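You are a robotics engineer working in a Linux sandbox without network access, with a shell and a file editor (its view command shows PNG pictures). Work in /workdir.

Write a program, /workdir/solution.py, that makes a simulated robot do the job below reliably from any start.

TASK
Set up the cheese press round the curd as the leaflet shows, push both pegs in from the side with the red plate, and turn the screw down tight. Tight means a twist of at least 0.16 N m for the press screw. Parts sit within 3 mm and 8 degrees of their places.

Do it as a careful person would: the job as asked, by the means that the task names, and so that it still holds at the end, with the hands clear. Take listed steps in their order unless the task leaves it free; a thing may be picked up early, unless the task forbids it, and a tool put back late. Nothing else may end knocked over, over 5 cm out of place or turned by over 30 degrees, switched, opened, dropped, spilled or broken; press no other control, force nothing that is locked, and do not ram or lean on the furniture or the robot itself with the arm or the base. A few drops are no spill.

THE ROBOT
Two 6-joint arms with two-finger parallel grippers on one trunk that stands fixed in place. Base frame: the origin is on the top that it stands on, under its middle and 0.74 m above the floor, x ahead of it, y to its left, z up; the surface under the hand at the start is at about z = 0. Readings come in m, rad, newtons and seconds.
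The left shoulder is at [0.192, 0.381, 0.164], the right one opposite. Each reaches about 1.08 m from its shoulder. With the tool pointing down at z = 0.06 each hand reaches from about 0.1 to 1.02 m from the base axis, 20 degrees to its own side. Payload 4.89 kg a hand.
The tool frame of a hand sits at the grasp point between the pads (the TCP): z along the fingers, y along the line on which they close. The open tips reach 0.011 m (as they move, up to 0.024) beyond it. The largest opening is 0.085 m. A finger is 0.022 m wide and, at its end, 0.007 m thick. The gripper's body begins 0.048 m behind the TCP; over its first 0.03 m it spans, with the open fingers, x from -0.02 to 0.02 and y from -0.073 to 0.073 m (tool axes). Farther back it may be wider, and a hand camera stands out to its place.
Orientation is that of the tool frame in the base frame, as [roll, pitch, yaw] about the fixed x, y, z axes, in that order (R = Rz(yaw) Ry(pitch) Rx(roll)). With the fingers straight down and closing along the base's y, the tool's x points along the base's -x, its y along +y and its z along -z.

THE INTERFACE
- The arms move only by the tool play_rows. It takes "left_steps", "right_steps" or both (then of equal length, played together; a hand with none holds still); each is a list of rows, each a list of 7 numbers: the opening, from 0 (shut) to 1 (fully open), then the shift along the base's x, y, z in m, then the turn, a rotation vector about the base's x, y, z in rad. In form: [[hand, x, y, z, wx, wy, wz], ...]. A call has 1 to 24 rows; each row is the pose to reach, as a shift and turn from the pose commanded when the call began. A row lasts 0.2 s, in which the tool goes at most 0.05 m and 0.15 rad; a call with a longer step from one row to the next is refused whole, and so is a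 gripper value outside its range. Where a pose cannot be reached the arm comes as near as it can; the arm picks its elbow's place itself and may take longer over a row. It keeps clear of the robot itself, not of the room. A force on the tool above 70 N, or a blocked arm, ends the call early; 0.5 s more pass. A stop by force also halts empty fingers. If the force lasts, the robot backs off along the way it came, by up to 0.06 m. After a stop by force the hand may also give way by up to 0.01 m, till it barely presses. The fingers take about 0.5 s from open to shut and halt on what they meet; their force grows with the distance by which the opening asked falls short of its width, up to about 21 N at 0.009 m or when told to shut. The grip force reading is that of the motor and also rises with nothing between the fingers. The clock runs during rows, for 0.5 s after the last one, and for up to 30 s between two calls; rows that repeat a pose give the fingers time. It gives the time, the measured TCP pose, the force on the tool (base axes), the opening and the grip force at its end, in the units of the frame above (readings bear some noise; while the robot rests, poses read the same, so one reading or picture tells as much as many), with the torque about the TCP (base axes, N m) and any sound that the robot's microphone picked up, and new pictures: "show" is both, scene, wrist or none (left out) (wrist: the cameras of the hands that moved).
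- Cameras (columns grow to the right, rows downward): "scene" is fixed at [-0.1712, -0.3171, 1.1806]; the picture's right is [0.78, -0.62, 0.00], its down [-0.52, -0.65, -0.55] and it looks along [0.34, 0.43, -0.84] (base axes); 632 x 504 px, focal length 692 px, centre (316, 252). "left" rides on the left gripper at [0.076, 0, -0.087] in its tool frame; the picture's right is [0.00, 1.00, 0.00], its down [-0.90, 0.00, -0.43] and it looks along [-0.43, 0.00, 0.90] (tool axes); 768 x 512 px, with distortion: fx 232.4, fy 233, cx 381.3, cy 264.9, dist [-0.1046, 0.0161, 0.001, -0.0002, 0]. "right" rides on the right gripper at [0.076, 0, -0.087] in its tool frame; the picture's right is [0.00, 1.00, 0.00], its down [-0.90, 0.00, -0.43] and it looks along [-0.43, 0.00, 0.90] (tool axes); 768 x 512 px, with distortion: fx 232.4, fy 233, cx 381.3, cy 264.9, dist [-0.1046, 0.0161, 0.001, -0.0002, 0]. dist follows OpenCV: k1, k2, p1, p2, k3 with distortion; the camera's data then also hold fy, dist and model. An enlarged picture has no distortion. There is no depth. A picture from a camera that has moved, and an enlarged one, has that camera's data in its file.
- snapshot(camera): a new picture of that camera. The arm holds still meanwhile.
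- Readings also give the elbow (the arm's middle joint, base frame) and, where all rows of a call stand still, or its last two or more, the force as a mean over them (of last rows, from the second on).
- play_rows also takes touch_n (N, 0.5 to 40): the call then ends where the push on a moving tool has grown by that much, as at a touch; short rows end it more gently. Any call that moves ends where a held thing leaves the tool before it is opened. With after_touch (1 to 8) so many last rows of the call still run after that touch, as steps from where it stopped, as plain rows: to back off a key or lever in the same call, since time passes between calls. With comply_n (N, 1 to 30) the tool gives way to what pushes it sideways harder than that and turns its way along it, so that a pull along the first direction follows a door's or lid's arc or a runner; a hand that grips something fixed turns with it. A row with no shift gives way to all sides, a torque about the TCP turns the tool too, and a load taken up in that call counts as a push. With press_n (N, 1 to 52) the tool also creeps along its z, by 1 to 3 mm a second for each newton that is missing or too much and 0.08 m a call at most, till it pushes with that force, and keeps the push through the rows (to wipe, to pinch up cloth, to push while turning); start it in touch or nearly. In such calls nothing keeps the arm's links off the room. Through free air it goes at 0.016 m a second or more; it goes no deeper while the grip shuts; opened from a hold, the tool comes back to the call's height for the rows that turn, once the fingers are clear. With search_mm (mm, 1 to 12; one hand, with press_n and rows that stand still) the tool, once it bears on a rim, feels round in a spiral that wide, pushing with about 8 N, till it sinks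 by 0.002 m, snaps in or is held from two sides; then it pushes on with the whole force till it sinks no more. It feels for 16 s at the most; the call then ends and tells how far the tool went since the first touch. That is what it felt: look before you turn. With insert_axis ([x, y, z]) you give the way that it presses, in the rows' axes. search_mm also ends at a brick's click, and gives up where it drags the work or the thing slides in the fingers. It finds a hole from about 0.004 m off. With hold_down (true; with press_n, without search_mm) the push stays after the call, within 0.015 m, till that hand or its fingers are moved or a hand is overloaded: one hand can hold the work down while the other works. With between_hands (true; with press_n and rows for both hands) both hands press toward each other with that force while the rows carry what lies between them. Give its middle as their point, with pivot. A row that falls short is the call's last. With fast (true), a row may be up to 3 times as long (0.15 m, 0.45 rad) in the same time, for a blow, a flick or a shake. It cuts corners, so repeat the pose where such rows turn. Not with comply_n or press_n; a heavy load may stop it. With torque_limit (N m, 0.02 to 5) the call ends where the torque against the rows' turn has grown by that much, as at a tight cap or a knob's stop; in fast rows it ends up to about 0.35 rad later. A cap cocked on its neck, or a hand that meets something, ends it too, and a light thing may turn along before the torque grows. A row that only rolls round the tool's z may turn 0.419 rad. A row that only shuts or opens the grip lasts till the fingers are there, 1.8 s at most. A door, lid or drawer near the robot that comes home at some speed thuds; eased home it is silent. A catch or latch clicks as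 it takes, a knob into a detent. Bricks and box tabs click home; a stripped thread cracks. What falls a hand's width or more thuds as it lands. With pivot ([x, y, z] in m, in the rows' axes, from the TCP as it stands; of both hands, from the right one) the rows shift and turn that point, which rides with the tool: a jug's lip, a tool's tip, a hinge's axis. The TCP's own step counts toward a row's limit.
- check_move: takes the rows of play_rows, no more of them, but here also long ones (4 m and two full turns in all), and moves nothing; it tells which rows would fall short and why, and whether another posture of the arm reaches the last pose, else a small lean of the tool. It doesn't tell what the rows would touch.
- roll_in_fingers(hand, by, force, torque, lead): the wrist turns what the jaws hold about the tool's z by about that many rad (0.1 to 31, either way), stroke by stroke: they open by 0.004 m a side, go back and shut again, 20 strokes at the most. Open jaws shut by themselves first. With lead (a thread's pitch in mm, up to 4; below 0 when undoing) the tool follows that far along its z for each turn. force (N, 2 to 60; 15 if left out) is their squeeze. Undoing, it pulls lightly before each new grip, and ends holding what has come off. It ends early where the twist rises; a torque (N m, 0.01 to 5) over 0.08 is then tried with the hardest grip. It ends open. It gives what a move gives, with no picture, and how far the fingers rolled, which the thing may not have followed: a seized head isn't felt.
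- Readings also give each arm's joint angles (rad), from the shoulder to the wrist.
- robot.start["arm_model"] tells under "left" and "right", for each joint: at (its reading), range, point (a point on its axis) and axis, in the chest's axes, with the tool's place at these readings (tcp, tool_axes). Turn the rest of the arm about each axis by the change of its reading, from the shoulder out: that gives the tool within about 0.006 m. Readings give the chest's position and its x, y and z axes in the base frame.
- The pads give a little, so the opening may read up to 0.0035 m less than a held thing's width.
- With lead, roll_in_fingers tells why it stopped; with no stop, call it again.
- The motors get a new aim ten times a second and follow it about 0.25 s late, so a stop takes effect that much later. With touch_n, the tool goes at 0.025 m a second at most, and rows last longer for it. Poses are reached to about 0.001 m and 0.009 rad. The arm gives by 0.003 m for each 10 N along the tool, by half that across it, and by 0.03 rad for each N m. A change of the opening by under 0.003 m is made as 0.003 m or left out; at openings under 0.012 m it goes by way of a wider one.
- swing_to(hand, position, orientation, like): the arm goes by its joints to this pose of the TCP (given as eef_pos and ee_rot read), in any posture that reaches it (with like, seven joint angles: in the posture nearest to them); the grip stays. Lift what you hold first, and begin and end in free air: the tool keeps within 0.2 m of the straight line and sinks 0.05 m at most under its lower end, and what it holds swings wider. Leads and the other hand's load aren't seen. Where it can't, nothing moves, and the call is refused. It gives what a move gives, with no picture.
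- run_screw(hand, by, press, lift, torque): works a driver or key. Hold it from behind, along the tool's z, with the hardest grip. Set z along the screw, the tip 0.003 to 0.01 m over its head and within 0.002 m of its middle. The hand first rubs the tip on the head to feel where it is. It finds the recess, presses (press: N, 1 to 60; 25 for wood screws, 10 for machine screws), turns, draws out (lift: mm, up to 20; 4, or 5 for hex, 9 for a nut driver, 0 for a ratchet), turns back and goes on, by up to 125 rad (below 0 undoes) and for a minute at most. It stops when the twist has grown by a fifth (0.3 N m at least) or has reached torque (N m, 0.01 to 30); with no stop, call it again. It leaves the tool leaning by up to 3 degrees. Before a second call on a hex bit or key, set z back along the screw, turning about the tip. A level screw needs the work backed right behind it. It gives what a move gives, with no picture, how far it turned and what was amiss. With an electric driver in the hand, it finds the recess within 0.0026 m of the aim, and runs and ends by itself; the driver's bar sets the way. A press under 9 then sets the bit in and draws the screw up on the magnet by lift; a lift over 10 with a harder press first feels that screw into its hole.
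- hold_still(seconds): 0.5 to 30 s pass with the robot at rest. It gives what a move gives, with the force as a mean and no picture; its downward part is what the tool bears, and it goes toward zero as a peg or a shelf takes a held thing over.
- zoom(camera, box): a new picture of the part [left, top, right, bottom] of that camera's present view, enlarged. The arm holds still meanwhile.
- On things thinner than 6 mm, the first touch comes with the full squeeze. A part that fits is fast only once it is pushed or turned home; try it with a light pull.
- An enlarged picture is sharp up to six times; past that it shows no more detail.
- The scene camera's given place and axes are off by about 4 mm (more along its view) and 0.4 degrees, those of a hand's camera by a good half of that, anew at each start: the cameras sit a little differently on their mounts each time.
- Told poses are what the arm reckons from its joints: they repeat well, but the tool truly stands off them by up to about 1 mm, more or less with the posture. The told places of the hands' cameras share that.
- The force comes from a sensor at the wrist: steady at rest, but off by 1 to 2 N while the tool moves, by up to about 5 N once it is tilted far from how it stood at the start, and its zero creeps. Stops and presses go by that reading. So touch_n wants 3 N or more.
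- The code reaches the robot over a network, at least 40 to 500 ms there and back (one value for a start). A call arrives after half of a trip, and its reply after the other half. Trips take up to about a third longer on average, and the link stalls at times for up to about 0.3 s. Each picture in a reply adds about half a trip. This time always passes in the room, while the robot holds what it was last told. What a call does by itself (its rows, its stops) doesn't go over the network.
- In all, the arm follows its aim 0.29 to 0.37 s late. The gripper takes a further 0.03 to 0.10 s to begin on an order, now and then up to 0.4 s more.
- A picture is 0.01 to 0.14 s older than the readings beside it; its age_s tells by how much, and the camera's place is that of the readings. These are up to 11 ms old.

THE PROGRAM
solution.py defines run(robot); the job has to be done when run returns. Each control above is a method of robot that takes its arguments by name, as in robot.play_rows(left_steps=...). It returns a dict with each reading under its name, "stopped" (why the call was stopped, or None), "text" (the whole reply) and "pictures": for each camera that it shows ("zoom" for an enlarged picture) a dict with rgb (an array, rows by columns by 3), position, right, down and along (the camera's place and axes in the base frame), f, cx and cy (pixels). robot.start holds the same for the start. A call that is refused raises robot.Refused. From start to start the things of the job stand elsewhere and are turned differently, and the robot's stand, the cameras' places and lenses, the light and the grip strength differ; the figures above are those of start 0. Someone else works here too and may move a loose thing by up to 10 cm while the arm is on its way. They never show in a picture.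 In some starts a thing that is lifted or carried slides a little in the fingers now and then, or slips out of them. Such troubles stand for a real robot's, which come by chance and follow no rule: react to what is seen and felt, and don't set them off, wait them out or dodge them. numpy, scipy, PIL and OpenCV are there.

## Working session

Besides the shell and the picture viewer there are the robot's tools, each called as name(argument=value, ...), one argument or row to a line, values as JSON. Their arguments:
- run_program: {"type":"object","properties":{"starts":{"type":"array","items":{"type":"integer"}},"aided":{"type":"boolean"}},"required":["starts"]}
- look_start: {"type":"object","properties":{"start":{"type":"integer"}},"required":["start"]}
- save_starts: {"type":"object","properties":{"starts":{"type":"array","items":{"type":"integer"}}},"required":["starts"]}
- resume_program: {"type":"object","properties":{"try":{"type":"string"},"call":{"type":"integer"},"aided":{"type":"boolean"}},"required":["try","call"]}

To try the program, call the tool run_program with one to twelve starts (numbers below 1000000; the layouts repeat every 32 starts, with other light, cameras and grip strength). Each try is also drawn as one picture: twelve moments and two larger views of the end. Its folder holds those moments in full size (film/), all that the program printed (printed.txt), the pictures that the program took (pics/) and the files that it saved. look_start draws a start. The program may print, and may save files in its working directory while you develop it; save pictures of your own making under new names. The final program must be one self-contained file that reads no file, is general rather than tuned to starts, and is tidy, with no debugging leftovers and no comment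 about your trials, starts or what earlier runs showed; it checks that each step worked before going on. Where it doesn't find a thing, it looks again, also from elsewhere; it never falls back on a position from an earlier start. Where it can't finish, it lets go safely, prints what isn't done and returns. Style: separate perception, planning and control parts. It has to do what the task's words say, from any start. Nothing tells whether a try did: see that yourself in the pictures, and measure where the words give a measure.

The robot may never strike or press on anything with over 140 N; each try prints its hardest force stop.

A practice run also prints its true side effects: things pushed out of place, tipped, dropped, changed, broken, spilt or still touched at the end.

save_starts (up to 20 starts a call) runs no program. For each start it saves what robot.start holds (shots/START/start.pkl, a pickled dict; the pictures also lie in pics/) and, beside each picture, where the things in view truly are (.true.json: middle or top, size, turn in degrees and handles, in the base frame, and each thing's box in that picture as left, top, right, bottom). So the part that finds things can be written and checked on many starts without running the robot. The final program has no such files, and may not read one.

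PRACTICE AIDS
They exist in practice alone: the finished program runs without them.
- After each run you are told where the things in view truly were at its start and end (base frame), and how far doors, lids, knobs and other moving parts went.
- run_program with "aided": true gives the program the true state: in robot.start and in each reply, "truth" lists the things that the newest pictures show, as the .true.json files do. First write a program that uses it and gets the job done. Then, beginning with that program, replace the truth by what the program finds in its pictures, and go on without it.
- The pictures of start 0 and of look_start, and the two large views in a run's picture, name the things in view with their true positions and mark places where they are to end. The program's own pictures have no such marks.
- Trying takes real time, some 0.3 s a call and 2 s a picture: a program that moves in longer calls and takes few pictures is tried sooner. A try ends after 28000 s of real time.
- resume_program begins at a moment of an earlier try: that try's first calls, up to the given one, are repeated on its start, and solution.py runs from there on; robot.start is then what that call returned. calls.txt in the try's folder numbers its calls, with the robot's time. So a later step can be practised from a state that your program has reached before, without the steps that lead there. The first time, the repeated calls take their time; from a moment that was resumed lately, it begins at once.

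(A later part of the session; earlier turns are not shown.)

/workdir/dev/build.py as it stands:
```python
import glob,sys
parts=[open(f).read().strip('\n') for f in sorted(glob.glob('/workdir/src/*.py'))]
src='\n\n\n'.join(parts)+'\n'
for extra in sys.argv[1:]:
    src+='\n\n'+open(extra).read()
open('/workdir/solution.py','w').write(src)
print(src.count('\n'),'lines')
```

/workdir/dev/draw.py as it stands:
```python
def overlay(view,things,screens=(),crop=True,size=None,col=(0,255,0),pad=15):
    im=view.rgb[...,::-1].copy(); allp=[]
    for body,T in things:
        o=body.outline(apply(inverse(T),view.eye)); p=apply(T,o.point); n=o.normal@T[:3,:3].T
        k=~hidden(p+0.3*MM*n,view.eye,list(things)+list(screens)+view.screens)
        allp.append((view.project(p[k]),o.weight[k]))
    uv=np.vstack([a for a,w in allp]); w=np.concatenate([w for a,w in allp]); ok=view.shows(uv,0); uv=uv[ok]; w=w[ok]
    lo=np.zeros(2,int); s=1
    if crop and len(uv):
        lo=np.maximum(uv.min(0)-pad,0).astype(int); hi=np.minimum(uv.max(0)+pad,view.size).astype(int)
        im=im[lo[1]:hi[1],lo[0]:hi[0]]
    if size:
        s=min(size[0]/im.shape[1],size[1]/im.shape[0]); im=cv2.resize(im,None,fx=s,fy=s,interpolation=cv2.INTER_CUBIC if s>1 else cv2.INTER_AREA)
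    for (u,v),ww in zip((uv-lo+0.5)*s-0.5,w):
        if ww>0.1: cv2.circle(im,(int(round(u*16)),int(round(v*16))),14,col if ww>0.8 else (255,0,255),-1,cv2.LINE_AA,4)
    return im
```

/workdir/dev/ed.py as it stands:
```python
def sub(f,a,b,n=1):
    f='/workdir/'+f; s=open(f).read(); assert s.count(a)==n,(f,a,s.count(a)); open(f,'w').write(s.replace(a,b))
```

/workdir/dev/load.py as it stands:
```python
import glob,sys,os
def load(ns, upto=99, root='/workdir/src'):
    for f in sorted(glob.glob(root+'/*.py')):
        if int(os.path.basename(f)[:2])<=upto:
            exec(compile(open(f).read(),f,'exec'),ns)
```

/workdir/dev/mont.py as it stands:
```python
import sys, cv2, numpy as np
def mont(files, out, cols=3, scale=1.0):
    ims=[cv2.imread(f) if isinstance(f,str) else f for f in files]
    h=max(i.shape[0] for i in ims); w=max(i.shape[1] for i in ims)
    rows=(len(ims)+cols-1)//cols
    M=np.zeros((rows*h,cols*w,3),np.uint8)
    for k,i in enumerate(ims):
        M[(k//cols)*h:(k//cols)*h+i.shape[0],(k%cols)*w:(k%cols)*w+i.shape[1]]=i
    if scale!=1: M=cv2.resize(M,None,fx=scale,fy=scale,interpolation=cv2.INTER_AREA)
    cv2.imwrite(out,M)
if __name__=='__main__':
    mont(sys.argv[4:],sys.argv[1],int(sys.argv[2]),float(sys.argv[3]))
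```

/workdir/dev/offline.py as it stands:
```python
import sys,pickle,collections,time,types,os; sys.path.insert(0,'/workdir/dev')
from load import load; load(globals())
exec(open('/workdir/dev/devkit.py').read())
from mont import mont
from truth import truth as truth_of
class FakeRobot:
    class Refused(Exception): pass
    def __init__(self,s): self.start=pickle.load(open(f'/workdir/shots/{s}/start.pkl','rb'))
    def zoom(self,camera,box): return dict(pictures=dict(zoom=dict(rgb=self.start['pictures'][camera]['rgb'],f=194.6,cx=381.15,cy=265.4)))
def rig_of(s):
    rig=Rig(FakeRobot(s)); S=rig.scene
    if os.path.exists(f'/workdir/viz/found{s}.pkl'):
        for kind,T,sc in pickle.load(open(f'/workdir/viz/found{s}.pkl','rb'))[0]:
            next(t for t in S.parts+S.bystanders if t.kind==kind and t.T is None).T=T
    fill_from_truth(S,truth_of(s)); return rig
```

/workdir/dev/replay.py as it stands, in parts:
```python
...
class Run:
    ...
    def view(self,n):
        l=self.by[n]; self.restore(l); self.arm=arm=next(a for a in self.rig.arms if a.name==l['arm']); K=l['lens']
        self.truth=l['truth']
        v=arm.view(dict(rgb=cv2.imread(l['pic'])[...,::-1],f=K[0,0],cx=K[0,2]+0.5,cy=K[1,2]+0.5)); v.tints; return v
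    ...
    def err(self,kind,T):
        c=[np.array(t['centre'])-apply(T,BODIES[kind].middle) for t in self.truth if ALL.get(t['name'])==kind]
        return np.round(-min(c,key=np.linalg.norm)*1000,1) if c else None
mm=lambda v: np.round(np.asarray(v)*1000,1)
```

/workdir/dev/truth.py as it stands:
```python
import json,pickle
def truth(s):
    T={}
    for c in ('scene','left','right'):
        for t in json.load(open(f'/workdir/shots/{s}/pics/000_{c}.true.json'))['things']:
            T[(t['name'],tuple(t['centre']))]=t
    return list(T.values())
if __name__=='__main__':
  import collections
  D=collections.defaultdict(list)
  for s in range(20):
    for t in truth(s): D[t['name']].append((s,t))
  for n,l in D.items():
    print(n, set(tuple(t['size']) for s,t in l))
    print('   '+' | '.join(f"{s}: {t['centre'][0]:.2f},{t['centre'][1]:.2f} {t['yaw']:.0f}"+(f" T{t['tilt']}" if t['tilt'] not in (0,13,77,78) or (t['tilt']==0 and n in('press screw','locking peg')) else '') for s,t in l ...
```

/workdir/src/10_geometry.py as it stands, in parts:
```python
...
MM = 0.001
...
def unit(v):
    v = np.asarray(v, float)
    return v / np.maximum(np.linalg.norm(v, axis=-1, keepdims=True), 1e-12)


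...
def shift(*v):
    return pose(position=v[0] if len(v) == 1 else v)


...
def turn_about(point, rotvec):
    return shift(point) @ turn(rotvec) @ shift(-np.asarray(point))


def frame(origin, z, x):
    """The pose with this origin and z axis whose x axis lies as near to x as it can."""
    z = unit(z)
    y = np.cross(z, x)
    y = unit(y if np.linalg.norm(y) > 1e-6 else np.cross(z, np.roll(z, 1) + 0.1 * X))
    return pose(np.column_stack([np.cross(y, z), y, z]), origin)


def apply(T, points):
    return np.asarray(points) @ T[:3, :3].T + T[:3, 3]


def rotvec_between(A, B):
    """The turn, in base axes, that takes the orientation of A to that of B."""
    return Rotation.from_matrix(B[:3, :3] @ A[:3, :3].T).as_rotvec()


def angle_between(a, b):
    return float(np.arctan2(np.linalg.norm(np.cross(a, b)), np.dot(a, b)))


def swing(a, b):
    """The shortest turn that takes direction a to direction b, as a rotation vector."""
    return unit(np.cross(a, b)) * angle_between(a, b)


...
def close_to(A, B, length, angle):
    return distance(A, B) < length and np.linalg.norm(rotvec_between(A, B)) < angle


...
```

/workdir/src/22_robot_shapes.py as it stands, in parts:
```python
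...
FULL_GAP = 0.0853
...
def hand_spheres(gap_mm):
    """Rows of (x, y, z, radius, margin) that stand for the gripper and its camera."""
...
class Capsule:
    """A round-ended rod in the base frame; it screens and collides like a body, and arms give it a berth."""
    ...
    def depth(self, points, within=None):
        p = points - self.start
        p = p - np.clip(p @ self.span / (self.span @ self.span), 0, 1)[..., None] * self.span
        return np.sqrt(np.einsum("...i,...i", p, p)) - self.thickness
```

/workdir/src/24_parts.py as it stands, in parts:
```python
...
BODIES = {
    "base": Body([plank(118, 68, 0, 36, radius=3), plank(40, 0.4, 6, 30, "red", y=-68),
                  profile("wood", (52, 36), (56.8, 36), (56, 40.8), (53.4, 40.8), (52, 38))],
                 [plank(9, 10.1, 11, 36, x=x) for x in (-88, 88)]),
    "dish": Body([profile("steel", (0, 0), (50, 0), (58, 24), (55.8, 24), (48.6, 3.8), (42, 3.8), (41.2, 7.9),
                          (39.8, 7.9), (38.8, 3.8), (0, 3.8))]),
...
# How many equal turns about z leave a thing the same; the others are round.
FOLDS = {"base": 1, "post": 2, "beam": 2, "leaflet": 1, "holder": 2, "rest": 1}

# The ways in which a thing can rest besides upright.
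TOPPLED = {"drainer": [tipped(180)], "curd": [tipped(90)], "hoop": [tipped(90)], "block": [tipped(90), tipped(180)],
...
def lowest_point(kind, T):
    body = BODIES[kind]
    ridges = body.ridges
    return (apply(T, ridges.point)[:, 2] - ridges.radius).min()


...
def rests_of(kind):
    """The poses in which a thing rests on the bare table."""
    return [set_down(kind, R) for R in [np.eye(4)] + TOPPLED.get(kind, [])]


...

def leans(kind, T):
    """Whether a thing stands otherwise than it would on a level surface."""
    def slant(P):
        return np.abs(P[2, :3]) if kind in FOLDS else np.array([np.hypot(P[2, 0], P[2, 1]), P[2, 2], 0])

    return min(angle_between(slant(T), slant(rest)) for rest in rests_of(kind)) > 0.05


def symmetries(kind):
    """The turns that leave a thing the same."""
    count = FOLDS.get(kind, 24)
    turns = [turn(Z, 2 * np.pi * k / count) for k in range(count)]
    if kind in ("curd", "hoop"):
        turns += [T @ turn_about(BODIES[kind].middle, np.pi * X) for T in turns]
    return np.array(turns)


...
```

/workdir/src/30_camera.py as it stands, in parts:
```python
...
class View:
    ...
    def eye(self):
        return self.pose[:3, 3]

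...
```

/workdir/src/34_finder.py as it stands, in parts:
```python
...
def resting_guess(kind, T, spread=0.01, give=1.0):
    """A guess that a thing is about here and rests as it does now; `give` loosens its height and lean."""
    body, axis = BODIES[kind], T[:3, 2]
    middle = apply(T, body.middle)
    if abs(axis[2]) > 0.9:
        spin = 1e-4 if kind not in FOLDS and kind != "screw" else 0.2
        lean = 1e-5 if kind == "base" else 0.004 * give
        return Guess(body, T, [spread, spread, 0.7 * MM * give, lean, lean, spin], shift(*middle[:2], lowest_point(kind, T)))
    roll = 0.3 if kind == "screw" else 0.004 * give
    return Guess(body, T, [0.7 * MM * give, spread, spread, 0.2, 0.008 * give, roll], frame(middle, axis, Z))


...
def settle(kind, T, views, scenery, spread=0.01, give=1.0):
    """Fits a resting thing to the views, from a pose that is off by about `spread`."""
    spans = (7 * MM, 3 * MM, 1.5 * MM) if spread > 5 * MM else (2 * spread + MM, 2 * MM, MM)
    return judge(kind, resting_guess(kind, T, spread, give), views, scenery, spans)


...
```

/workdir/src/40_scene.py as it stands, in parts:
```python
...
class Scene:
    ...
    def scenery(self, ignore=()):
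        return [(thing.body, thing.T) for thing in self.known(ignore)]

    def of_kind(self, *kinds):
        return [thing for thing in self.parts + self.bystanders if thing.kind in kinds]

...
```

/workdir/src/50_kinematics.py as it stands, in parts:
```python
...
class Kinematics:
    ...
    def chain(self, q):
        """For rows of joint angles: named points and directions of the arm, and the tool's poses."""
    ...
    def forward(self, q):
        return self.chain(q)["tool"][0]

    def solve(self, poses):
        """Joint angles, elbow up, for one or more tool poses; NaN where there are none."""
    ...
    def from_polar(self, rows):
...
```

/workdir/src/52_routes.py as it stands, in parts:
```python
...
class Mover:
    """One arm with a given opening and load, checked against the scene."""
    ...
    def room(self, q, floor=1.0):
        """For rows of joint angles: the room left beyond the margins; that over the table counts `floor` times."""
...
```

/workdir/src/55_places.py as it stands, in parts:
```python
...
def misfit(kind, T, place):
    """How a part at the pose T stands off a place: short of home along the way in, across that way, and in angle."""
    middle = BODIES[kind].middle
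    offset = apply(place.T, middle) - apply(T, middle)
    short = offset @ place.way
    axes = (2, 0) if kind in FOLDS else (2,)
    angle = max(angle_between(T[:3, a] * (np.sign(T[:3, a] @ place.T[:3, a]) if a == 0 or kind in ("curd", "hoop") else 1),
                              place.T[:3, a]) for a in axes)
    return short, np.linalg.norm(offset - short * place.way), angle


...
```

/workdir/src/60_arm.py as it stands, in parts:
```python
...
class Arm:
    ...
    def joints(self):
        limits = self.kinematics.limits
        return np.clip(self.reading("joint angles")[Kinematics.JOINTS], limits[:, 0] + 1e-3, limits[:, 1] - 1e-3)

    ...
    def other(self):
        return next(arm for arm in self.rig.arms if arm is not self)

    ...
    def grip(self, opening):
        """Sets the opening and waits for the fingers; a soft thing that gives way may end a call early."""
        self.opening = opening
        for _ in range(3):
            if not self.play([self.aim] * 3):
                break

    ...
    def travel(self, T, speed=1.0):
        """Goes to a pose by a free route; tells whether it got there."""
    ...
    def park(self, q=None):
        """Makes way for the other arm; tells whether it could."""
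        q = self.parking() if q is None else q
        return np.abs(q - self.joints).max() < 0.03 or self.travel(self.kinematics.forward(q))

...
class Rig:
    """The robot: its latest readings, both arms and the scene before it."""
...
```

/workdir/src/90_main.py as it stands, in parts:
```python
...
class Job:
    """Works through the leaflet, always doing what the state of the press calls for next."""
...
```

```bash
cd /workdir && cat > /tmp/r.py <<'E'
RESUME=('032_start5',356)
E
cat > /tmp/x2.py <<'E'
import re
def _probe_run(job):
    rig=job.rig; robot=rig.robot; L,R=rig.arms; rng=np.random.default_rng(1); out=[]
    def goto(a,*p): return a.travel(a.kinematics.forward(a.kinematics.from_polar(np.array([p]))[0]))
    def first_bad(arm,Ts,opening):
        rows=[[opening,*(T[:3,3]-arm.aim[:3,3]),*rotvec_between(arm.aim,T)] for T in Ts]
        text=robot.check_move(**{arm.name+'_steps':np.array(rows).tolist()})['text']
        m=re.search(r'\(row (\d+): ([^;]*); short by ([\d.]+) m and ([\d.]+)',text)
        return (int(m[1])-1,m[2],float(m[3]),text) if m else (None,'ok',0,text)
    col=R.kinematics.base*[1,1,0]
    def probes(arm,n,azs,tag):
        for i in range(n):
            az=rng.uniform(*azs); d=np.array([np.cos(az),np.sin(az),0]); z=rng.uniform(0.005,0.03) if i%3 else rng.uniform(0.03,0.1)
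            tilt=rng.uniform(0,0.9)*(i%4>0); ta=az+np.pi+rng.normal(0,0.7); ap=np.sin(tilt)*np.array([np.cos(ta),np.sin(ta),0])-np.cos(tilt)*Z
            yaw=rng.uniform(-np.pi,np.pi); F=frame((0,0,0),ap,[np.cos(yaw),np.sin(yaw),0])
            at=lambda r: shift(col+r*d+z*Z)@F
            q=arm.kinematics.solve(at(0.24))
            if np.isnan(q).any() or abs(q[5]-arm.joints[5])>2.6: continue
            k=arm.kinematics; lead=list(k.chain(arm.joints+np.linspace(0,1,7)[1:,None]*(q-arm.joints))['tool'])
            op=[0.2,0.4,1.0][i%3 if i%2 else 0]
            try:
                rs=np.linspace(0.23,0.06,18); b,why,sm,text=first_bad(arm,lead+[at(r) for r in rs],op)
                if b is None or b<7: out.append((tag,None,why,b)); continue
                rs=np.linspace(rs[b-7],rs[b-6]-0.006,17); b,why,sm,text=first_bad(arm,lead+[at(r) for r in rs],op)
                if b and b>6: out.append((tag,at(rs[b-7]),why,sm,op,arm.other.joints))
            except robot.Refused as e: print('refused',e)
    R.park(R.kinematics.from_polar(np.array([[-2.15,0.33,0.42,0,0,0]]))[0])
    L.grip(0.03)
    T=shift(0.13,-0.2,0.2)@L.kinematics.forward(L.kinematics.from_polar(np.array([[1.4,0.5,0.42,0,0,0]]))[0])@np.eye(4); T[:3,3]=(0.15,-0.2,0.15)
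    print(L.travel(T),L.joints)
    probes(L,450,(0.5,1.7),'left')
    pickle.dump(out,open('probes.pkl','wb'))
    L.park(); R.grip(0.03); print(goto(R,-0.3,0.3,0.3,0,0,0))
    probes(R,450,(-1.2,1.2),'right')
    pickle.dump(out,open('probes.pkl','wb')); print(Counter((o[0],o[1] is None,o[2]) for o in out))
Job.carry_out=_probe_run
Job.leave=lambda job: None
E
python dev/build.py /tmp/r.py dev/spy.py /tmp/x2.py
```

```text
2870 lines
```

resume_program(
  try="032_start5",
  call=356,
  aided=true,
)

```text
start 5: the program ran to its end; ended at 818 s after 1240 calls; force stops 0; side effects: none; picture: runs/033_start5/film.png
truly, at the start (base frame, m): cheese press base middle [0.414, -0.1, 0.021], turned -76.0 degrees; press post middle [0.27, -0.286, 0.096], turned -3.0 degrees; locking peg middle [0.349, -0.289, 0.006], turned -54.0 degrees; press post middle [0.295, -0.366, 0.096], turned 148.0 degrees; locking peg middle [0.131, -0.315, 0.01], turned -118.0 degrees; whey dish middle [0.2, 0.11, 0.012], turned 130.0 degrees; drainer middle [0.116, 0.274, 0.009], turned 72.0 degrees; round curd middle [0.316, 0.297, 0.018], turned -81.0 degrees; mould hoop middle [0.437, 0.11, 0.026], turned -111.0 degrees; follower middle [0.253, -0.193, 0.017], turned 13.0 degrees; pressure block middle [0.567, -0.377, 0.013], turned -171.0 degrees; cross beam middle [0.118, -0.111, 0.015], turned 100.0 degrees; press screw middle [0.568, -0.478, 0.016], turned -171.0 degrees; gingerbread man middle [0.46, -0.545, 0.045], turned -90.0 degrees; door gable middle [0.475, -0.675, 0.059], turned -90.0 degrees; yellow lollipop middle [0.355, -0.557, 0.037], turned -90.0 degrees
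truly, at the end (base frame, m): cheese press base middle [0.414, -0.1, 0.021], turned -76.0 degrees; press post middle [0.392, -0.015, 0.107], turned -76.0 degrees; locking peg middle [0.431, -0.187, 0.182], turned -75.0 degrees; press post middle [0.436, -0.185, 0.107], turned 104.0 degrees; locking peg middle [0.131, -0.315, 0.01], turned -118.0 degrees; whey dish middle [0.414, -0.099, 0.048], turned 146.0 degrees; drainer middle [0.414, -0.099, 0.049], turned -93.0 degrees; round curd middle [0.416, -0.1, 0.063], turned -126.0 degrees; mould hoop middle [0.414, -0.099, 0.071], turned -126.0 degrees; follower middle [0.413, -0.099, 0.097], turned 13.0 degrees; pressure block middle [0.413, -0.099, 0.115], turned -127.0 degrees; cross beam middle [0.414, -0.1, 0.169], turned 104.0 degrees; press screw middle [0.568, -0.478, 0.016], turned -171.0 degrees; post holder middle [0.445, -0.34, 0.017], turned -90.0 degrees; gingerbread man middle [0.46, -0.545, 0.045], turned -90.0 degrees; yellow lollipop middle [0.355, -0.557, 0.037], turned -90.0 degrees
truly, parts that move: hall door turns from 0 (shut) to 100 (open) degrees: 69 at the start, 69 to 69 on the way, 69 at the end
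True [ 1.211  0.379  1.632  2.012  1.569 -0.192]
True
Counter({('right', False, "the arm would meet the robot's body"): 258, ('left', False, "the arm would meet the robot's body"): 196, ('left', False, 'the arm would meet the other arm'): 107, ('left', True, "the arm would meet the robot's body"): 29, ('right', True, 'joint 6 at its end (1 is at the shoulder)'): 7, ('right', True, "the arm would meet the robot's body"): 5})
not done: the peg is not fitted; the screw is not fitted; the screw is not tight
```

```bash
cd /workdir && python dev/build.py >/dev/null && cat > /tmp/d.py <<'E'
exec(open('/workdir/dev/offline.py').read())
P=pickle.load(open('/workdir/runs/033_start5/probes.pkl','rb')); rig=Rig(FakeRobot(0)); L,R=rig.arms; S=rig.scene
P=[p for p in P if p[1] is not None and 'body' in p[2]]
col=R.kinematics.base*[1,1,0]
for tag,arm in (('left',L),('right',R)):
    Q=[p for p in P if p[0]==tag]; T=np.array([p[1] for p in Q]); op=np.array([p[4] for p in Q])
    r=np.linalg.norm(T[:,:2,3]-col[:2],axis=1); d=unit((T[:,:3,3]-col)*[1,1,0]); lean=-np.sum(T[:,:3,2]*d,1)
    mine=np.array([Mover(S,arm.kinematics,o*FULL_GAP).room(arm.kinematics.solve(t))[0] for t,o in zip(T,op)])
    print(tag,len(Q),'my room at boundary',np.round(np.percentile(mine*1000,[0,5,25,50,75,95,100])))
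    for lo,hi in ((-0.01,0.01),(0.01,0.2),(0.2,0.4),(0.4,0.6),(0.6,1)):
        m=(lean>lo)&(lean<=hi)&(T[:,2,3]<0.031)
        if m.sum(): print(lo,hi,m.sum(),'r',np.round(np.percentile(r[m]*1000,[0,10,50,90,100])),'mine',np.round(np.percentile(mine[m]*1000,[0,10,50,90,100])))
    m=(np.abs(lean)<0.01)&(T[:,2,3]<0.031)&(T[:,2,2]<-0.999)
    ang=np.degrees(np.arctan2(np.sum(T[:,:3,1]*-d,1),np.sum(T[:,:3,0]*-d,1)))
    print(*[f'{a:.0f}:{x*1000:.0f}/{o}' for a,x,o in sorted(zip(ang[m],r[m],op[m]))])
E
python /tmp/d.py
```

```text
left 196 my room at boundary [-39. -28. -20. -12.  -3.   9.  17.]
-0.01 0.01 39 r [137. 143. 156. 163. 167.] mine [-34. -19. -11.   2.   5.]
0.01 0.2 33 r [110. 121. 142. 152. 157.] mine [-35. -26. -14.  -4.   3.]
0.2 0.4 32 r [100. 109. 128. 138. 146.] mine [-33. -25. -15.  -7.  -3.]
0.4 0.6 27 r [105. 107. 115. 129. 196.] mine [-29. -26. -13.  -3.   2.]
0.6 1 15 r [ 93. 102. 120. 190. 230.] mine [-39. -33. -16. -10.  -7.]
-142:137/0.2 -135:144/0.2 -130:141/0.2 -123:160/0.2 -123:146/0.2 -117:149/0.2 -113:164/0.2 -112:159/0.2 -112:163/0.2 -110:158/0.2 -107:157/0.2 -104:156/0.2 -95:164/0.2 -94:155/0.2 -93:158/0.2 -87:164/0.2 -81:156/0.2 -70:150/0.2 -63:156/0.2 -61:154/0.2 -41:141/0.2 62:153/0.2 69:162/0.2 78:156/0.2 81:155/0.2 87:160/0.2 95:167/0.2 99:163/0.2 106:160/0.2 106:160/0.2 112:156/0.2 116:161/0.2 123:159/0.2 124:146/0.2 126:156/0.2 132:143/0.2 133:138/0.2 134:148/0.2 134:148/0.2
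right 258 my room at boundary [-1000. -1000. -1000.   -26.   -12.     5.    16.]
0.01 0.2 30 r [171. 191. 206. 222. 227.] mine [-1000. -1000. -1000.   -25.   -13.]
0.2 0.4 44 r [112. 139. 162. 191. 200.] mine [-1000. -1000. -1000. -1000.    -7.]
0.4 0.6 47 r [105. 114. 124. 137. 142.] mine [-1000. -1000.   -22.    -8.    -2.]
0.6 1 39 r [ 85. 106. 116. 127. 130.] mine [-34. -29. -17.  -9.  -2.]
```

```bash
cd /workdir && cat > /tmp/d.py <<'E'
exec(open('/workdir/dev/offline.py').read())
from scipy.optimize import least_squares
P=pickle.load(open('/workdir/runs/033_start5/probes.pkl','rb')); rig=Rig(FakeRobot(0)); L,R=rig.arms; S=rig.scene
P=[p for p in P if p[1] is not None and 'body' in p[2] and p[0]=='left']
col=R.kinematics.base*[1,1,0]
T=np.array([p[1] for p in P]); op=np.array([p[4] for p in P])
cap=S.stand[6]; foot=S.stand[5]
h=hand_spheres(30); c=np.einsum('nij,sj->nsi',T[:,:3,:3],h[:,:3])+T[:,None,:3,3]
d=cap.depth(c)-h[:,3]; df=foot.depth(c)-h[:,3]
groups=dict(pad=h[:,4]<2*MM,link=h[:,4]==3*MM); n=len(h)
for k,i in (('b1',-6),('b2',-5),('back',-4),('cam0',-3),('cam1',-2),('cam2',-1)): groups[k]=np.arange(n)==n+i
G={k:d[:,m].min(1) for k,m in groups.items()}; G['foot']=df.min(1)
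for k in G: print(k,np.round(np.percentile(G[k]*1000,[0,2,10,50])))
def model(x):
    sp=np.array([[0,s*x[0],x[1],x[2]] for s in (-1,1)]+[[0,s*x[3],x[4],x[5]] for s in (-1,1)]+[[0,0,x[6],x[7]],[x[8],0,x[9],x[10]],[0,0,x[11],x[12]]])
    c=np.einsum('nij,sj->nsi',T[:,:3,:3],sp[:,:3])+T[:,None,:3,3]
    return Capsule(col+x[13]*Z,col+0.179*Z,0.062).depth(c)-sp[:,3]
best=None; rng=np.random.default_rng(0)
for k in range(30):
    x0=np.array([0.02,0,0.035,0.05,-0.07,0.045,-0.1,0.06,0.06,-0.1,0.03,-0.15,0.06,0.03])+rng.normal(0,0.01,14)
    r=least_squares(lambda x:model(x).min(1),x0,loss='soft_l1',f_scale=0.002)
    if best is None or r.cost<best.cost: best=r
print(np.round(best.x*1000)); M=model(best.x); print(np.round(np.percentile(M.min(1)*1000,[0,2,10,50,90,98,100]),1),np.bincount(M.argmin(1)))
E
python /tmp/d.py
```

```text
pad [ 3. 25. 34. 49.]
link [19. 23. 29. 37.]
b1 [31. 34. 42. 60.]
b2 [29. 33. 42. 62.]
back [10. 20. 34. 71.]
cam0 [ 26.  36.  63. 102.]
cam1 [  0.   8.  44. 119.]
cam2 [ 17.  22.  57. 122.]
foot [-13.   1.   8.  27.]
[  19.   -1.   54.   41.  -72.   57.  -73.   63.  107. -128.   29. -154.
   75.   62.]
[-30.  -14.5  -7.5  -0.    7.1  15.8 110.1] [51 35 56 49  2  2  1]
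```

```bash
cd /workdir && grep -a -n "" runs/032_start8/log.txt | sed -n '/== peg/,$p' | grep -av "refit base\|refit beam\|refit post\|wind q" | cut -d: -f2- | cut -c1-150 | head -110
```

```text
[327 640s c177] == peg peg right cost 2.00 g0.35 w16/34 tilt 26 side 1 at [ 0.215 -0.217  0.007] park -1.0
[330 647s c177]     refit peg 0.96 v1 d[-0.1 -0.4  0.1] r1 e[0.3 0.2 1. ]
[332 649s c177]     refit peg 0.96 v1 d[ 0.  -0.2  0.7] r2 e[0.3 0.  1.7]
[334 653s c177]     go touch 5 -> False off[ 0.2  0.3 -0.2] F[-0.7  1.   1.9] gap 33.6
[335 654s c177]     grip gap 15.6 f44.9
[338 658s c177]     held peg 0.91 d[-0.2 -0.3  0.1] r[  0. -11.   5.] e[-0.1 -0.2  1.4]
[342 665s c178]     held peg 0.94 d[ 0.  -0.3 -0.2] r[  1. -12.   1.] e[-0.   0.6  1. ]
[343 665s c181]     relocate_press True
[346 670s c181]     held peg 0.96 d[ 0.1 -0.3 -0.3] r[  0. -10.   5.] e[-0.2  0.   1.1]
[347 670s c184]     relocate_press True
[349 681s c184]     go touch 5 -> False off[-0.1  0.1  0.2] F[-0.4 -0.1  1.3] gap 15.6
[349 681s c184]   pushed peg [-1.2  0.2  6.3]
[353 686s c184]     refit peg 0.90 v1 d[-0.1  0.1 -1.3] r7 e[-0.7 -0.5  0.9]
[353 686s c184]   seat peg True [-1.2  1.2  6.9]
[354 686s c185]     refit peg 0.92 v1 d[-0. -0. -0.] r0 e[-0.8 -0.5  0.9]
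[354 686s c185]   peg gap -0.0
[354 686s c186] == peg peg right cost 2.29 g0.35 w16/34 tilt 26 side -1 at [ 0.352 -0.392  0.007] park -1.0
[358 696s c186]     refit peg 0.96 v1 d[-0.1 -0.1  0.4] r2 e[0.5 0.5 1.2]
[360 698s c186]     refit peg 0.96 v1 d[-0.2 -0.1  0.4] r1 e[0.3 0.4 1.6]
[362 702s c186]     go touch 5 -> False off[-0.1  0.5  0. ] F[0.1 2.5 1.4] gap 33.6
[363 704s c186]     grip gap 15.6 f44.7
[366 707s c186]     held peg 0.90 d[ 0.1  0.1 -0.2] r[ -1. -17.   6.] e[0.1 0.4 1.2]
[367 707s c186]   STOP play_rows stopped in row 12 (right hand): the held thing left the tool; the commanded pose is now the measured one
[367 707s c186]   SOUND thud
[368 711s c186]     grip gap 0.0 f36.1
[368 711s c186] TROUBLE the peg slipped out of the right hand
[368 711s c186] -- look_again [ 0.407 -0.266  0.12 ]
[378 733s c189] |     found | peg 0.95 [ 0.39 -0.34]
[378 733s c196] == peg peg right cost 7.14 g3.74 w8/15 tilt 23 side None at [ 0.393 -0.343  0.006] park -1.0
[382 752s c196]     refit peg 0.96 v1 d[-0.   0.6  0.8] r5 e[-0.2  0.3  0.2]
[384 754s c196]     refit peg 0.96 v1 d[-0.4 -0.2  0. ] r1 e[-0.6  0.1  0.3]
[386 758s c196]     go touch 5 -> False off[-0.1 -0.  -0.1] F[-0.9 -0.3  1.7] gap 14.8
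[387 760s c196]     grip gap 8.0 f44.6
[390 763s c196]     held peg 0.87 d[ 0.4 -0.4 -0.4] r[ 1. 13.  0.] e[ 0.3 -0.2  1.2]
[394 772s c196]     look covers 0.94 f194
[394 772s c196]     held peg 0.92 d[-0.  -0.3  0.1] r[1. 3. 4.] e[-1.1  0.2  0. ]
[397 774s c196]     look covers 0.94 f194
[397 774s c197]     held peg 0.92 d[-0.  -0.3  0.2] r[1. 5. 4.] e[-0.6  0.1  0.3]
[399 777s c197]     go touch 5 -> False off[ 0.2 -0.3  1.2] F[-0.8  0.1  3.8] gap 8.0
[399 777s c197]   pushed peg [0.2 0.4 3.1]
[403 782s c197]     refit peg 0.96 v1 d[-1.  -0.1  0.7] r9 e[0.1 0.5 0.5]
[403 782s c198] == peg peg right cost 3.23 g0.35 w16/34 tilt 13 side -1 at [ 0.319 -0.28   0.007] park -1.0
[407 792s c198]     refit peg 0.93 v1 d[-0.  -1.2  0.5] r9 e[ 0.1 -0.6  1. ]
[409 794s c198]     refit peg 0.92 v1 d[-0.1 -0.3  0. ] r2 e[-0.1 -0.9  1. ]
[411 798s c198]     go touch 5 -> False off[ 0.6 -0.   0.2] F[-0.5 -1.   0.2] gap 33.6
[412 800s c198]     grip gap 15.2 f44.8
[415 803s c198]     held peg 0.87 d[-0.4  0.1 -0.2] r[ -0. -23. -12.] e[-0.3 -0.9  2. ]
[416 803s c198]   STOP play_rows stopped in row 6 (right hand): the held thing left the tool; the commanded pose is now the measured one
[416 803s c198]   SOUND thud
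[417 807s c198]     grip gap 0.0 f36.0
[417 807s c198] TROUBLE the peg slipped out of the right hand
[417 807s c198] -- look_again [ 0.318 -0.282  0.223]
[428 836s c201] |     found | peg 0.95 [ 0.33 -0.49]
[428 836s c207] == peg peg right cost 6.16 g2.50 w8/15 tilt 7 side None at [ 0.326 -0.487  0.007] park -1.0
[431 850s c207]     refit peg 0.96 v1 d[0.1 0.1 0.8] r7 e[-0.3  0.6  0.8]
[433 851s c207]     refit peg 0.95 v1 d[-0.5 -0.3  0.2] r2 e[-0.9  0.4  1. ]
[435 856s c207]     go touch 5 -> False off[ 0.4 -0.2  0.1] F[-0.7  0.5  1.2] gap 14.8
[436 857s c207]     grip gap 7.6 f44.7
[439 860s c207]     held peg 0.84 d[-0.1 -0.6  0.1] r[ 2. -2.  7.] e[-0.7  0.1  1.7]
[440 860s c207]   STOP play_rows stopped in row 4 (right hand): the held thing left the tool; the commanded pose is now the measured one
[441 864s c207]     grip gap 0.0 f36.8
[441 864s c207] TROUBLE the peg slipped out of the right hand
[441 864s c207] -- look_again [ 0.342 -0.382  0.05 ]
[451 892s c210] |     found | peg 0.97 [ 0.34 -0.44]
[451 892s c211] == peg peg left cost 2.10 g0.35 w16/34 tilt 26 side -1 at [ 0.34  -0.436  0.007] park -1.0
[457 914s c211]     refit peg 0.96 v1 d[-0.1 -0.5  0.9] r2 e[ 0.3 -0.1  0.7]
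[459 916s c212]     refit peg 0.95 v1 d[-0.3 -0.1  0.7] r2 e[-0.  -0.3  1.4]
[461 920s c212]     go touch 5 -> False off[ 0.   0.5 -0.3] F[-0.3  0.7  0.4] gap 34.0
[462 922s c212]     grip gap 16.0 f45.0
[465 925s c212]     held peg 0.94 d[-0.2  0.1 -0. ] r[  0. -15.  -3.] e[-1.1 -0.2  2.1]
[470 940s c212]     held peg 0.93 d[ 0.   0.2 -0.4] r[ -1. -13.   3.] e[ 0.3 -0.7  2.3]
[471 940s c216]     relocate_press True
[474 945s c216]     held peg 0.93 d[ 0.4  0.3 -1.1] r[ -1. -34.  -0.] e[ 0.6 -0.8  2.6]
[476 951s c216]     go touch 5 -> True off[19.5  0.6  1. ] F[ 0.6  0.1 -1.1] gap 16.0
[476 951s c216]   pushed peg [18.6  0.9  1.3]
[480 956s c216]     refit peg 0.96 v1 d[-0.5 -0.4  0.9] r37 e[-0.8 -0.2  3.5]
[480 956s c216]   seat peg True [18.1  1.9 35.8]
[481 956s c217]     refit peg 0.96 v1 d[-0.  -0.  -0.1] r0 e[-0.9 -0.2  3.5]
[481 956s c217]   peg gap 19.1
[481 956s c217] -- push_home 
[482 959s c217]     grip gap 0.0 f32.1
[485 969s c217]     go touch 4 -> False off[0.2 0.2 0.2] F[ 0.4 -0.3 -0.5] gap 0.0
[488 972s c217]     refit peg 0.00 v1 d[0. 0. 0.] r0 e[-1.  -0.8  3.5]
[488 972s c217] TROUBLE a peg is not where it was put
[488 972s c217] -- look_again [ 0.35  -0.16   0.185]
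[501 1009s c223] == screw screw right cost 4.06 g2.00 w15/33 tilt 13 side 0 at [ 0.582 -0.382  0.016] park -1.0
[504 1019s c223]     refit screw 0.81 v1 d[-0.  -0.1  0.7] r29 e[-0.5 -0.3  0.4]
[506 1021s c223]     refit screw 0.81 v1 d[-0.8  0.7  0.5] r39 e[-1.2  0.4  0.8]
[508 1025s c223]     go touch 5 -> False off[-0.2 -0.3 -0.4] F[-0.8 -1.   0.4] gap 32.8
[509 1027s c223]     grip gap 16.8 f45.1
[512 1030s c224]     held screw 0.79 d[ 0.  -0.4 -1.2] r[  4.   2. -10.] e[-1.7  0.7  2.3]
[515 1045s c226]   SHORT [ 16.3 -49.5  27. ] [ 1.07  0.36  1.58  0.39  2.71 -1.52]
[516 1046s c226] TROUBLE the right arm found no free route
[517 1046s c227]     held screw 0.79 d[-0.7 -0.3  1.9] r[ -5. 267. -16.] e[-1.1  5.9  0.9]
[520 1048s c227]     look covers 0.94 f194
[520 1048s c227]     held screw 0.75 d[-0.8  0.3  1.5] r[  4. 524. -12.] e[-1.8  4.1  1.2]
[523 1050s c227]     look covers 0.94 f194
[523 1050s c227]     held screw 0.76 d[-0.3 -0.1  0.3] r[  5. 260.   5.] e[-1.9  3.6  0.6]
[526 1053s c228]     look covers 0.94 f194
[526 1053s c229]     held screw 0.74 d[-0.  -0.1  0.1] r[ 13. 784.  -7.] e[-1.2  3.5  0.4]
[529 1055s c229]     look covers 0.94 f194
[529 1055s c230]     held screw 0.75 d[-0. -0.  0.] r[ 1. -2.  1.] e[-1.2  3.4  0.3]
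[532 1058s c230]     look covers 0.94 f194
[532 1058s c231]     held screw 0.73 d[ 0.3 -0.1 -0.5] r[ 4.  0. -0.] e[-1.3  4.2  0.8]
[534 1061s c231]   STOP play_rows stopped in row 4 (right hand): the held thing left the tool; the commanded pose is now the measured one
[535 1063s c231]     grip gap 0.0 f35.7
[535 1063s c231] TROUBLE the screw slipped out of the right hand
[536 1065s c231] -- look_again [ 0.345 -0.071  0.224]
[546 1086s c237] |     found | screw 0.86 [ 0.49 -0.1 ]
[546 1086s c240] == screw screw left cost 4.84 g2.00 w15/33 tilt 14 side 0 at [ 0.492 -0.097  0.017] park -1.0
```

```bash
cd /workdir && for d in runs/0{24,25,26,27,28,29,32}_*; do echo "$(basename $d): picks $(grep -ac '^\[.*== .* cost' $d/log.txt) slips: $(grep -a 'slipped' $d/log.txt | awk '{print $1,$6,$11}' | tr '\n' ';') slides: $(grep -a 'held ' $d/log.txt | grep -av STOP | python -c "
import sys,re
n=0;o=[]
for l in sys.stdin:
    m=re.search(r'\[(\d+).*held (\w+) ([\d.]+) d\[(.*?)\]',l)
    if m and max(abs(float(x)) for x in m[4].split())>2.5: o.append(m[1]+m[2])
print(*o[:12])")"; done; tail -30 runs/032_start8/log.txt | grep -av "refit base\|refit beam\|wind q" | head -5; grep -a -n "" runs/032_start8/log.txt | sed -n '/^[0-9]*:\[546.*== screw/,$p' | grep -av "refit base\|refit beam\|refit post\|wind q" | cut -d: -f2- | cut -c1-150 | head -16
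```

```text
024_start14: picks 5 slips:  slides: 171curd 175curd
024_start3: picks 13 slips:  slides: 136curd 175curd 203hoop
024_start7: picks 12 slips:  slides: 
025_start3: picks 1 slips:  slides: 
026_start3: picks 0 slips:  slides: 
027_start14: picks  slips:  slides: 
028_start14: picks  slips:  slides: 
029_start0: picks 6 slips:  slides: 
029_start1: picks 13 slips:  slides: 
029_start14: picks 0 slips:  slides: 
029_start3: picks 12 slips:  slides: 195follower 244post 271post
029_start5: picks 28 slips:  slides: 110drainer 165curd
029_start8: picks 24 slips:  slides: 
032_start0: picks 12 slips:  slides: 
032_start1: picks 12 slips:  slides: 108drainer 111drainer
032_start14: picks 13 slips:  slides: 
032_start3: picks 12 slips:  slides: 
032_start5: picks 13 slips: [257 post right; slides: 
032_start8: picks 17 slips: [368 peg right;[417 peg right;[441 peg right;[535 screw right; slides: 
[712 1480s c257]     refit screw 0.83 v2 d[-0.1 -0.2  0.6] r52 e[ 0.1 -0.5  0.3]
[712 1480s c257]   screw gap -0.2 e[ 0.1 -0.5  0.3]
[712 1480s c257] -- look_again [ 0.345 -0.071  0.169]
[722 1502s c259]     refit screw 0.67 v4 d[ 0.1  0.4 -0.7] r7 e[-0.   0.2 -1. ]
[722 1502s c263] -- push_home 
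[546 1086s c240] == screw screw left cost 4.84 g2.00 w15/33 tilt 14 side 0 at [ 0.492 -0.097  0.017] park -1.0
[551 1108s c241]     refit screw 0.79 v1 d[-0.3 -0.7  0.8] r21 e[-0.5  0.6  2.1]
[553 1110s c241]     refit screw 0.80 v1 d[-0.8  0.2  1. ] r7 e[-1.3  0.9  3.1]
[555 1115s c241]     go touch 5 -> False off[ 0.4 -0.4  0. ] F[0.3 0.9 0. ] gap 32.8
[556 1116s c241]     grip gap 17.2 f45.1
[559 1120s c241]     held screw 0.81 d[ 0.7 -0.3 -1.2] r[-6.  9.  5.] e[-2.5  0.2  4.3]
[563 1127s c242]     look covers 0.94 f194
[563 1127s c242]     held screw 0.85 d[-1.4 -0.8  2.3] r[10. -9. 12.] e[0.6 3.8 0.1]
[566 1130s c242]     look covers 0.94 f194
[566 1130s c243]     held screw 0.82 d[-0.1 -0.   0.1] r[   4. -262.   -5.] e[0.5 2.8 0. ]
[570 1134s c243]     look covers 0.94 f194
[570 1134s c243]     held screw 0.84 d[-0.3 -0.   0.7] r[  14. -787.   -1.] e[0.6 2.5 0.1]
[573 1136s c244]     look covers 0.94 f194
[573 1136s c244]     held screw 0.85 d[-0.1 -0.   0.2] r[   5. -260.   -3.] e[0.9 2.5 0.2]
[576 1138s c244]     look covers 0.94 f194
[576 1138s c245]     held screw 0.84 d[-0.2  0.1  0.2] r[  15. -790.   -7.] e[ 0.7  2.4 -0. ]grep: runs/027_start14/log.txt: No such file or directory
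grep: runs/027_start14/log.txt: No such file or directory
grep: runs/027_start14/log.txt: No such file or directory
grep: runs/028_start14/log.txt: No such file or directory
grep: runs/028_start14/log.txt: No such file or directory
grep: runs/028_start14/log.txt: No such file or directory
```

```bash
cd /workdir && python - <<'E'
exec(open('dev/ed.py').read())
# --- anchored resting prior
sub('src/24_parts.py','''def leans(kind, T):
    """Whether a thing stands otherwise than it would on a level surface."""
    def slant(P):
        return np.abs(P[2, :3]) if kind in FOLDS else np.array([np.hypot(P[2, 0], P[2, 1]), P[2, 2], 0])

    return min(angle_between(slant(T), slant(rest)) for rest in rests_of(kind)) > 0.05
''','''def levelled(kind, T):
    """The pose nearest to T, about the same middle, in which a thing would rest on a level surface."""
    up = T[2, :3]
    if kind in FOLDS:
        ups = np.vstack([np.eye(3), -np.eye(3)])
    else:
        heights = {sign * rest[2, 2] for rest in rests_of(kind) for sign in ((1, -1) if kind in REVERSIBLE else (1,))}
        ups = np.array([np.append(np.sqrt(1 - min(z * z, 1)) * unit(up[:2] + 1e-9), z) for z in heights])
    return T @ turn_about(BODIES[kind].middle, swing(ups[np.argmax(ups @ up)], up))


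def leans(kind, T):
    """Whether a thing stands otherwise than it would on a level surface."""
    return not close_to(T, levelled(kind, T), np.inf, 0.05)
''')
sub('src/24_parts.py','''"holder": 2, "rest": 1}
''','''"holder": 2, "rest": 1}
REVERSIBLE = ("curd", "hoop")
''')
sub('src/24_parts.py','''    if kind in ("curd", "hoop"):
        turns +=''','''    if kind in REVERSIBLE:
        turns +=''')
sub('src/55_places.py','''kind in ("curd", "hoop") else 1),''','''kind in REVERSIBLE else 1),''')
sub('src/34_finder.py','''    body, axis = BODIES[kind], T[:3, 2]
    middle = apply(T, body.middle)
''','''    if not leans(kind, T):
        T = levelled(kind, T)
    if abs(lowest_point(kind, T)) < 3 * MM:
        T = shift(-lowest_point(kind, T) * Z) @ T
    body, axis = BODIES[kind], T[:3, 2]
    middle = apply(T, body.middle)
''')
E
python dev/build.py; cat > /tmp/c.py <<'E'
exec(open('/workdir/dev/replay.py').read())
R=Run('032_start5')
for n in (362,364,383,385):
    v=R.view(n); S=R.rig.scene
    p=[p for p in S.of_kind('peg') if not p.fitted][0]; sc=S.scenery([p])
    print(n)
    for pitch in (0,0.08,0.16,0.24,-0.08):
        T=turn_about(p.middle,unit(np.cross(Z,p.T[:3,2]))*pitch)@p.T; T=shift(-lowest_point('peg',T)*Z)@T
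        s=settle('peg',T,[v],sc,0.01,6); print('  ',pitch,round(s.score,3),round(s.T[2,2],3),R.err('peg',s.T),mm(lowest_point('peg',s.T)))
v=R.view(364); cv2.imwrite('/workdir/viz/a.png',v.rgb[...,::-1])
E
python /tmp/c.py
```

```text
2744 lines
362
   0 0.946 -0.052 [-1.3  1.3  1.3] 2.0
   0.08 0.946 -0.056 [-1.2  1.1  1.1] 1.7
   0.16 0.946 -0.059 [-1.1  1.1  1. ] 1.5
   0.24 0.946 -0.061 [-1.1  1.   1. ] 1.4
   -0.08 0.946 -0.052 [-1.3  1.3  1.3] 2.0
364
   0 0.929 -0.048 [-1.4  1.3  0.9] 1.7
   0.08 0.939 -0.057 [-1.4  1.3  0.9] 1.5
   0.16 0.937 -0.059 [-1.3  1.2  0.8] 1.3
   0.24 0.937 -0.061 [-1.2  1.1  0.8] 1.2
   -0.08 0.929 -0.048 [-1.4  1.3  0.9] 1.7
383
   0 0.937 -0.059 [-1.6  0.9  1. ] 1.5
   0.08 0.938 -0.061 [-1.5  0.8  0.9] 1.4
   0.16 0.937 -0.063 [-1.4  0.8  0.8] 1.2
   0.24 0.691 -0.359 [-1.8  3.   7.4] -0.4
   -0.08 0.937 -0.056 [-1.7  1.   1.1] 1.7
385
   0 0.927 -0.059 [-1.2  0.9  0.5] 1.0
   0.08 0.926 -0.06 [-1.2  0.9  0.5] 1.0
   0.16 0.754 -0.274 [-1.   2.1  4.8] -0.8
   0.24 0.75 -0.28 [-1.   2.1  4.8] -0.9
   -0.08 0.93 -0.057 [-1.3  1.   0.6] 1.2
```

View /workdir/viz/a.png

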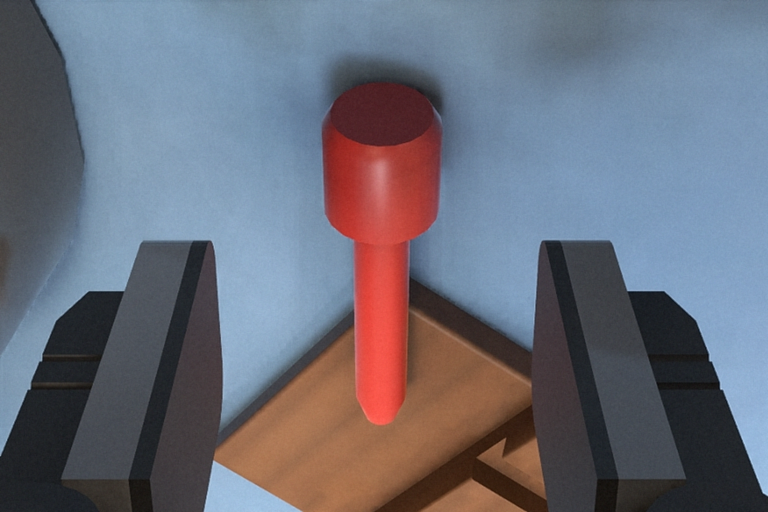

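```bash
cd /workdir && cat dev/measure.py | cut -c1-200 | head -40; grep -a "refit peg\|held peg" runs/032_start{0,1,14,3}/log.txt | grep -a " v1 \|held" | awk '{print $1,$4,$6,$(NF-2),$(NF-1),$NF}' | sed 's/runs.032_//; s/.log.txt:/ /' | head -70 | tr '\n' ';'
```

```text
import sys,pickle,types,time; sys.path.insert(0,'/workdir/dev')
from load import load; load(globals())
from mont import mont
exec(open('/workdir/dev/dims.py').read()); exec(open('/workdir/dev/draw.py').read())
NS=types.SimpleNamespace
data,truth=pickle.load(open('/workdir/runs/005_start2/views.pkl','rb'))
cams={h:Camera([2*MM]*3+[0.004]*3) for h in ('left','right')}
FING=Body([box(12,5,-28,12,cy=s*47) for s in(-1,1)]+[box(16,16,-70,-24,cy=s*57) for s in(-1,1)]+[box(20,40,-100,-50)])
def views(n,i=0): return [View(d['pic'],cams[d['hand']],screens=[(FING,d['tool'])]) for d in data if d['name']==n and d['i']==i]
def T0(t,body):
    yaw=np.radians(t['yaw']); R=turn(Z,yaw)
    if t['name']=='locking peg': return None
    return shift(t['centre'][0],t['centre'][1],0)@R
def fitdims(n,g,vs,d,fixed=(),spans=(3*MM,1.5*MM,MM,MM),scen=()):
    mk=M[n][1]; keys=[k for k in d if k not in fixed]
    for span in spans:
        g.body=mk(NS(**d)); fit_edges([g],vs,scen,spans=(span,))
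        bs=[mk(NS(**{**d,k:d[k]+1e-4})) for k in keys]
        rows=[];ps=[]
        for v in vs:
            pr=probe_edges(v,g.body,g.T,v.screens+list(scen),span)
            if pr is None: continue
            eye=apply(inverse(g.T),v.eye); P=apply(g.T,g.body.outline(eye).point)
            idx=cKDTree(P).query(pr.point)[1]; cols=[]
            for b in bs:
                Q=apply(g.T,b.outline(eye).point); Q=Q[cKDTree(Q).query(pr.point)[1]]
                dp=(Q-pr.point)/1e-4; dp[np.linalg.norm(dp,axis=1)>0.004]=0
                cols.append(np.sum(dp*pr.slope,1))
            rows.append(np.hstack([twist_slopes(pr,g.pivot),np.array(cols).T])); ps.append(pr)
        J=np.vstack(rows); pr=join(ps); doubt=np.concatenate([g.doubt,[1.5]*len(keys)]); step=np.zeros(len(doubt))
        for width in np.geomspace(0.6*span,0.2*span,14):
            sg=np.maximum(width*pr.scale,0.9); sh=pr.strength*np.exp(-0.5*((pr.offsets-(J@step)[:,None])/sg[:,None])**2); tot=sh.sum(1)
            tg=(sh*pr.offsets).sum(1)/(tot+1e-12); w=pr.weight*tot/(tot+0.15)/(sg**2+2)
            H=(J.T*w)@J+np.diag(doubt**-2); step=np.linalg.solve(H,J.T@(w*tg))
        g.move(step[:6])
        for k,s in zip(keys,step[6:]): d[k]+=s
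    sd=np.sqrt(np.diag(np.linalg.inv(H)))[6:]
    g.body=mk(NS(**d))
    print(n,' '.join(f'{k}={d[k]:.2f}({s:.2f})' for k,s in zip(keys,sd)),'sup %.2f'%g.support,np.round(apply(g.T,g.body.middle),4))
TAB=[0.01,0.01,0.0003,0.002,0.002,0.3]
start0 [299 refit 0.94 0.3 -1. 1.6];start0 [301 refit 0.93 0.4 -1.2 1.8];start0 [307 held 0.88 0.1 -0.7 0.4];start0 [311 held 0.92 e[0.2 0.4 0.2];start0 [315 held 0.93 0.4 0.2 -0.1];start0 [322 refit 0.91 e[-1. -0. 0.7];start0 [323 refit 0.91 e[-0.9 -0.1 0.7];start0 [327 refit 0.95 0.2 2. ];start0 [329 refit 0.95 e[0.9 0.3 1.9];start0 [335 held 0.91 e[0.3 0.3 0.4];start0 [339 held 0.91 e[-0.7 -0.3 0.7];start0 [343 held 0.90 e[-0.2 0.2 0.5];start0 [350 refit 0.90 0.1 1. ];start0 [351 refit 0.90 e[-0.5 0. 0.9];start0 [358 refit 0.86 -0.1 1. ];start0 [408 refit 0.84 e[0.3 0.1 0.7];start0 [527 refit 0.84 e[0. 0.2 0.2];start1 [290 refit 0.93 e[-0.5 -0. 1.4];start1 [292 refit 0.92 e[-0.7 0. 1.5];start1 [298 held 0.87 e[-0.7 0.2 0.7];start1 [301 held 0.92 e[-0.2 -0. 1.3];start1 [305 held 0.91 0.5 -0.4 0.8];start1 [312 refit 0.93 0.7 -0.1 -0.1];start1 [313 refit 0.93 0.7 -0. -0.1];start1 [320 refit 0.82 -0.2 -0. ];start1 [326 refit 0.96 0.3 -0.1 1.1];start1 [328 refit 0.95 e[-0. -0.4 1.8];start1 [334 held 0.91 -0.1 2. ];start1 [337 held 0.92 e[-0.1 -0.5 1.1];start1 [341 held 0.94 e[-0.4 -0. 1.2];start1 [347 refit 0.92 0.4 -0.4 1.1];start1 [348 refit 0.92 -0.3 1. ];start1 [508 refit 0.93 0.1 -0. 0.7];start14 [303 refit 0.93 e[0.4 0. 1.1];start14 [305 refit 0.93 0.3 -0.1 0.8];start14 [311 held 0.88 e[1.1 0.2 0.7];start14 [315 held 0.94 e[-0.4 -0.3 0.8];start14 [319 held 0.92 e[-0.3 0. 1.2];start14 [326 refit 0.94 e[-0.3 -0.5 0.2];start14 [327 refit 0.94 e[-0.3 -0.5 0.2];start14 [334 refit 0.73 0.2 -2.9 0.3];start14 [337 refit 0.95 e[-0. -0.7 1.3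];start14 [339 refit 0.95 0.1 -0.8 1.2];start14 [345 held 0.92 e[-0.1 -1.3 0.1];start14 [349 held 0.89 e[-0.5 -0.1 0.7];start14 [353 held 0.88 e[-0.5 0.2 1.2];start14 [360 refit 0.90 -0.2 1. ];start14 [361 refit 0.90 e[-0.1 -0.2 0.9];start14 [409 refit 0.86 0.5 -0.7 -0.5];start14 [529 refit 0.85 0.6 -0.2 -0.2];start3 [299 refit 0.92 0.3 -0.2 0.5];start3 [301 refit 0.91 0.5 -0.4 0.7];start3 [307 held 0.86 e[0.1 0.2 0.5];start3 [310 held 0.91 -0.3 1. ];start3 [314 held 0.88 e[0.5 0.2 0.1];start3 [321 refit 0.94 e[-0.4 0.2 -0.1];start3 [322 refit 0.94 e[-0.5 0.2 -0.1];start3 [329 refit 0.17 0.2 0. -0.1];start3 [344 refit 0.95 e[-0.7 -0.5 1.1];start3 [346 refit 0.95 e[-0.7 -0.4 1.2];start3 [352 held 0.92 e[-0.6 0.2 -0.1];start3 [356 held 0.89 e[-0.2 0.1 0.7];start3 [360 held 0.90 -0.5 0. ];start3 [367 refit 0.89 e[-0.3 -0. 0.6];start3 [368 refit 0.87 e[-0.3 -0. 0.5];
```

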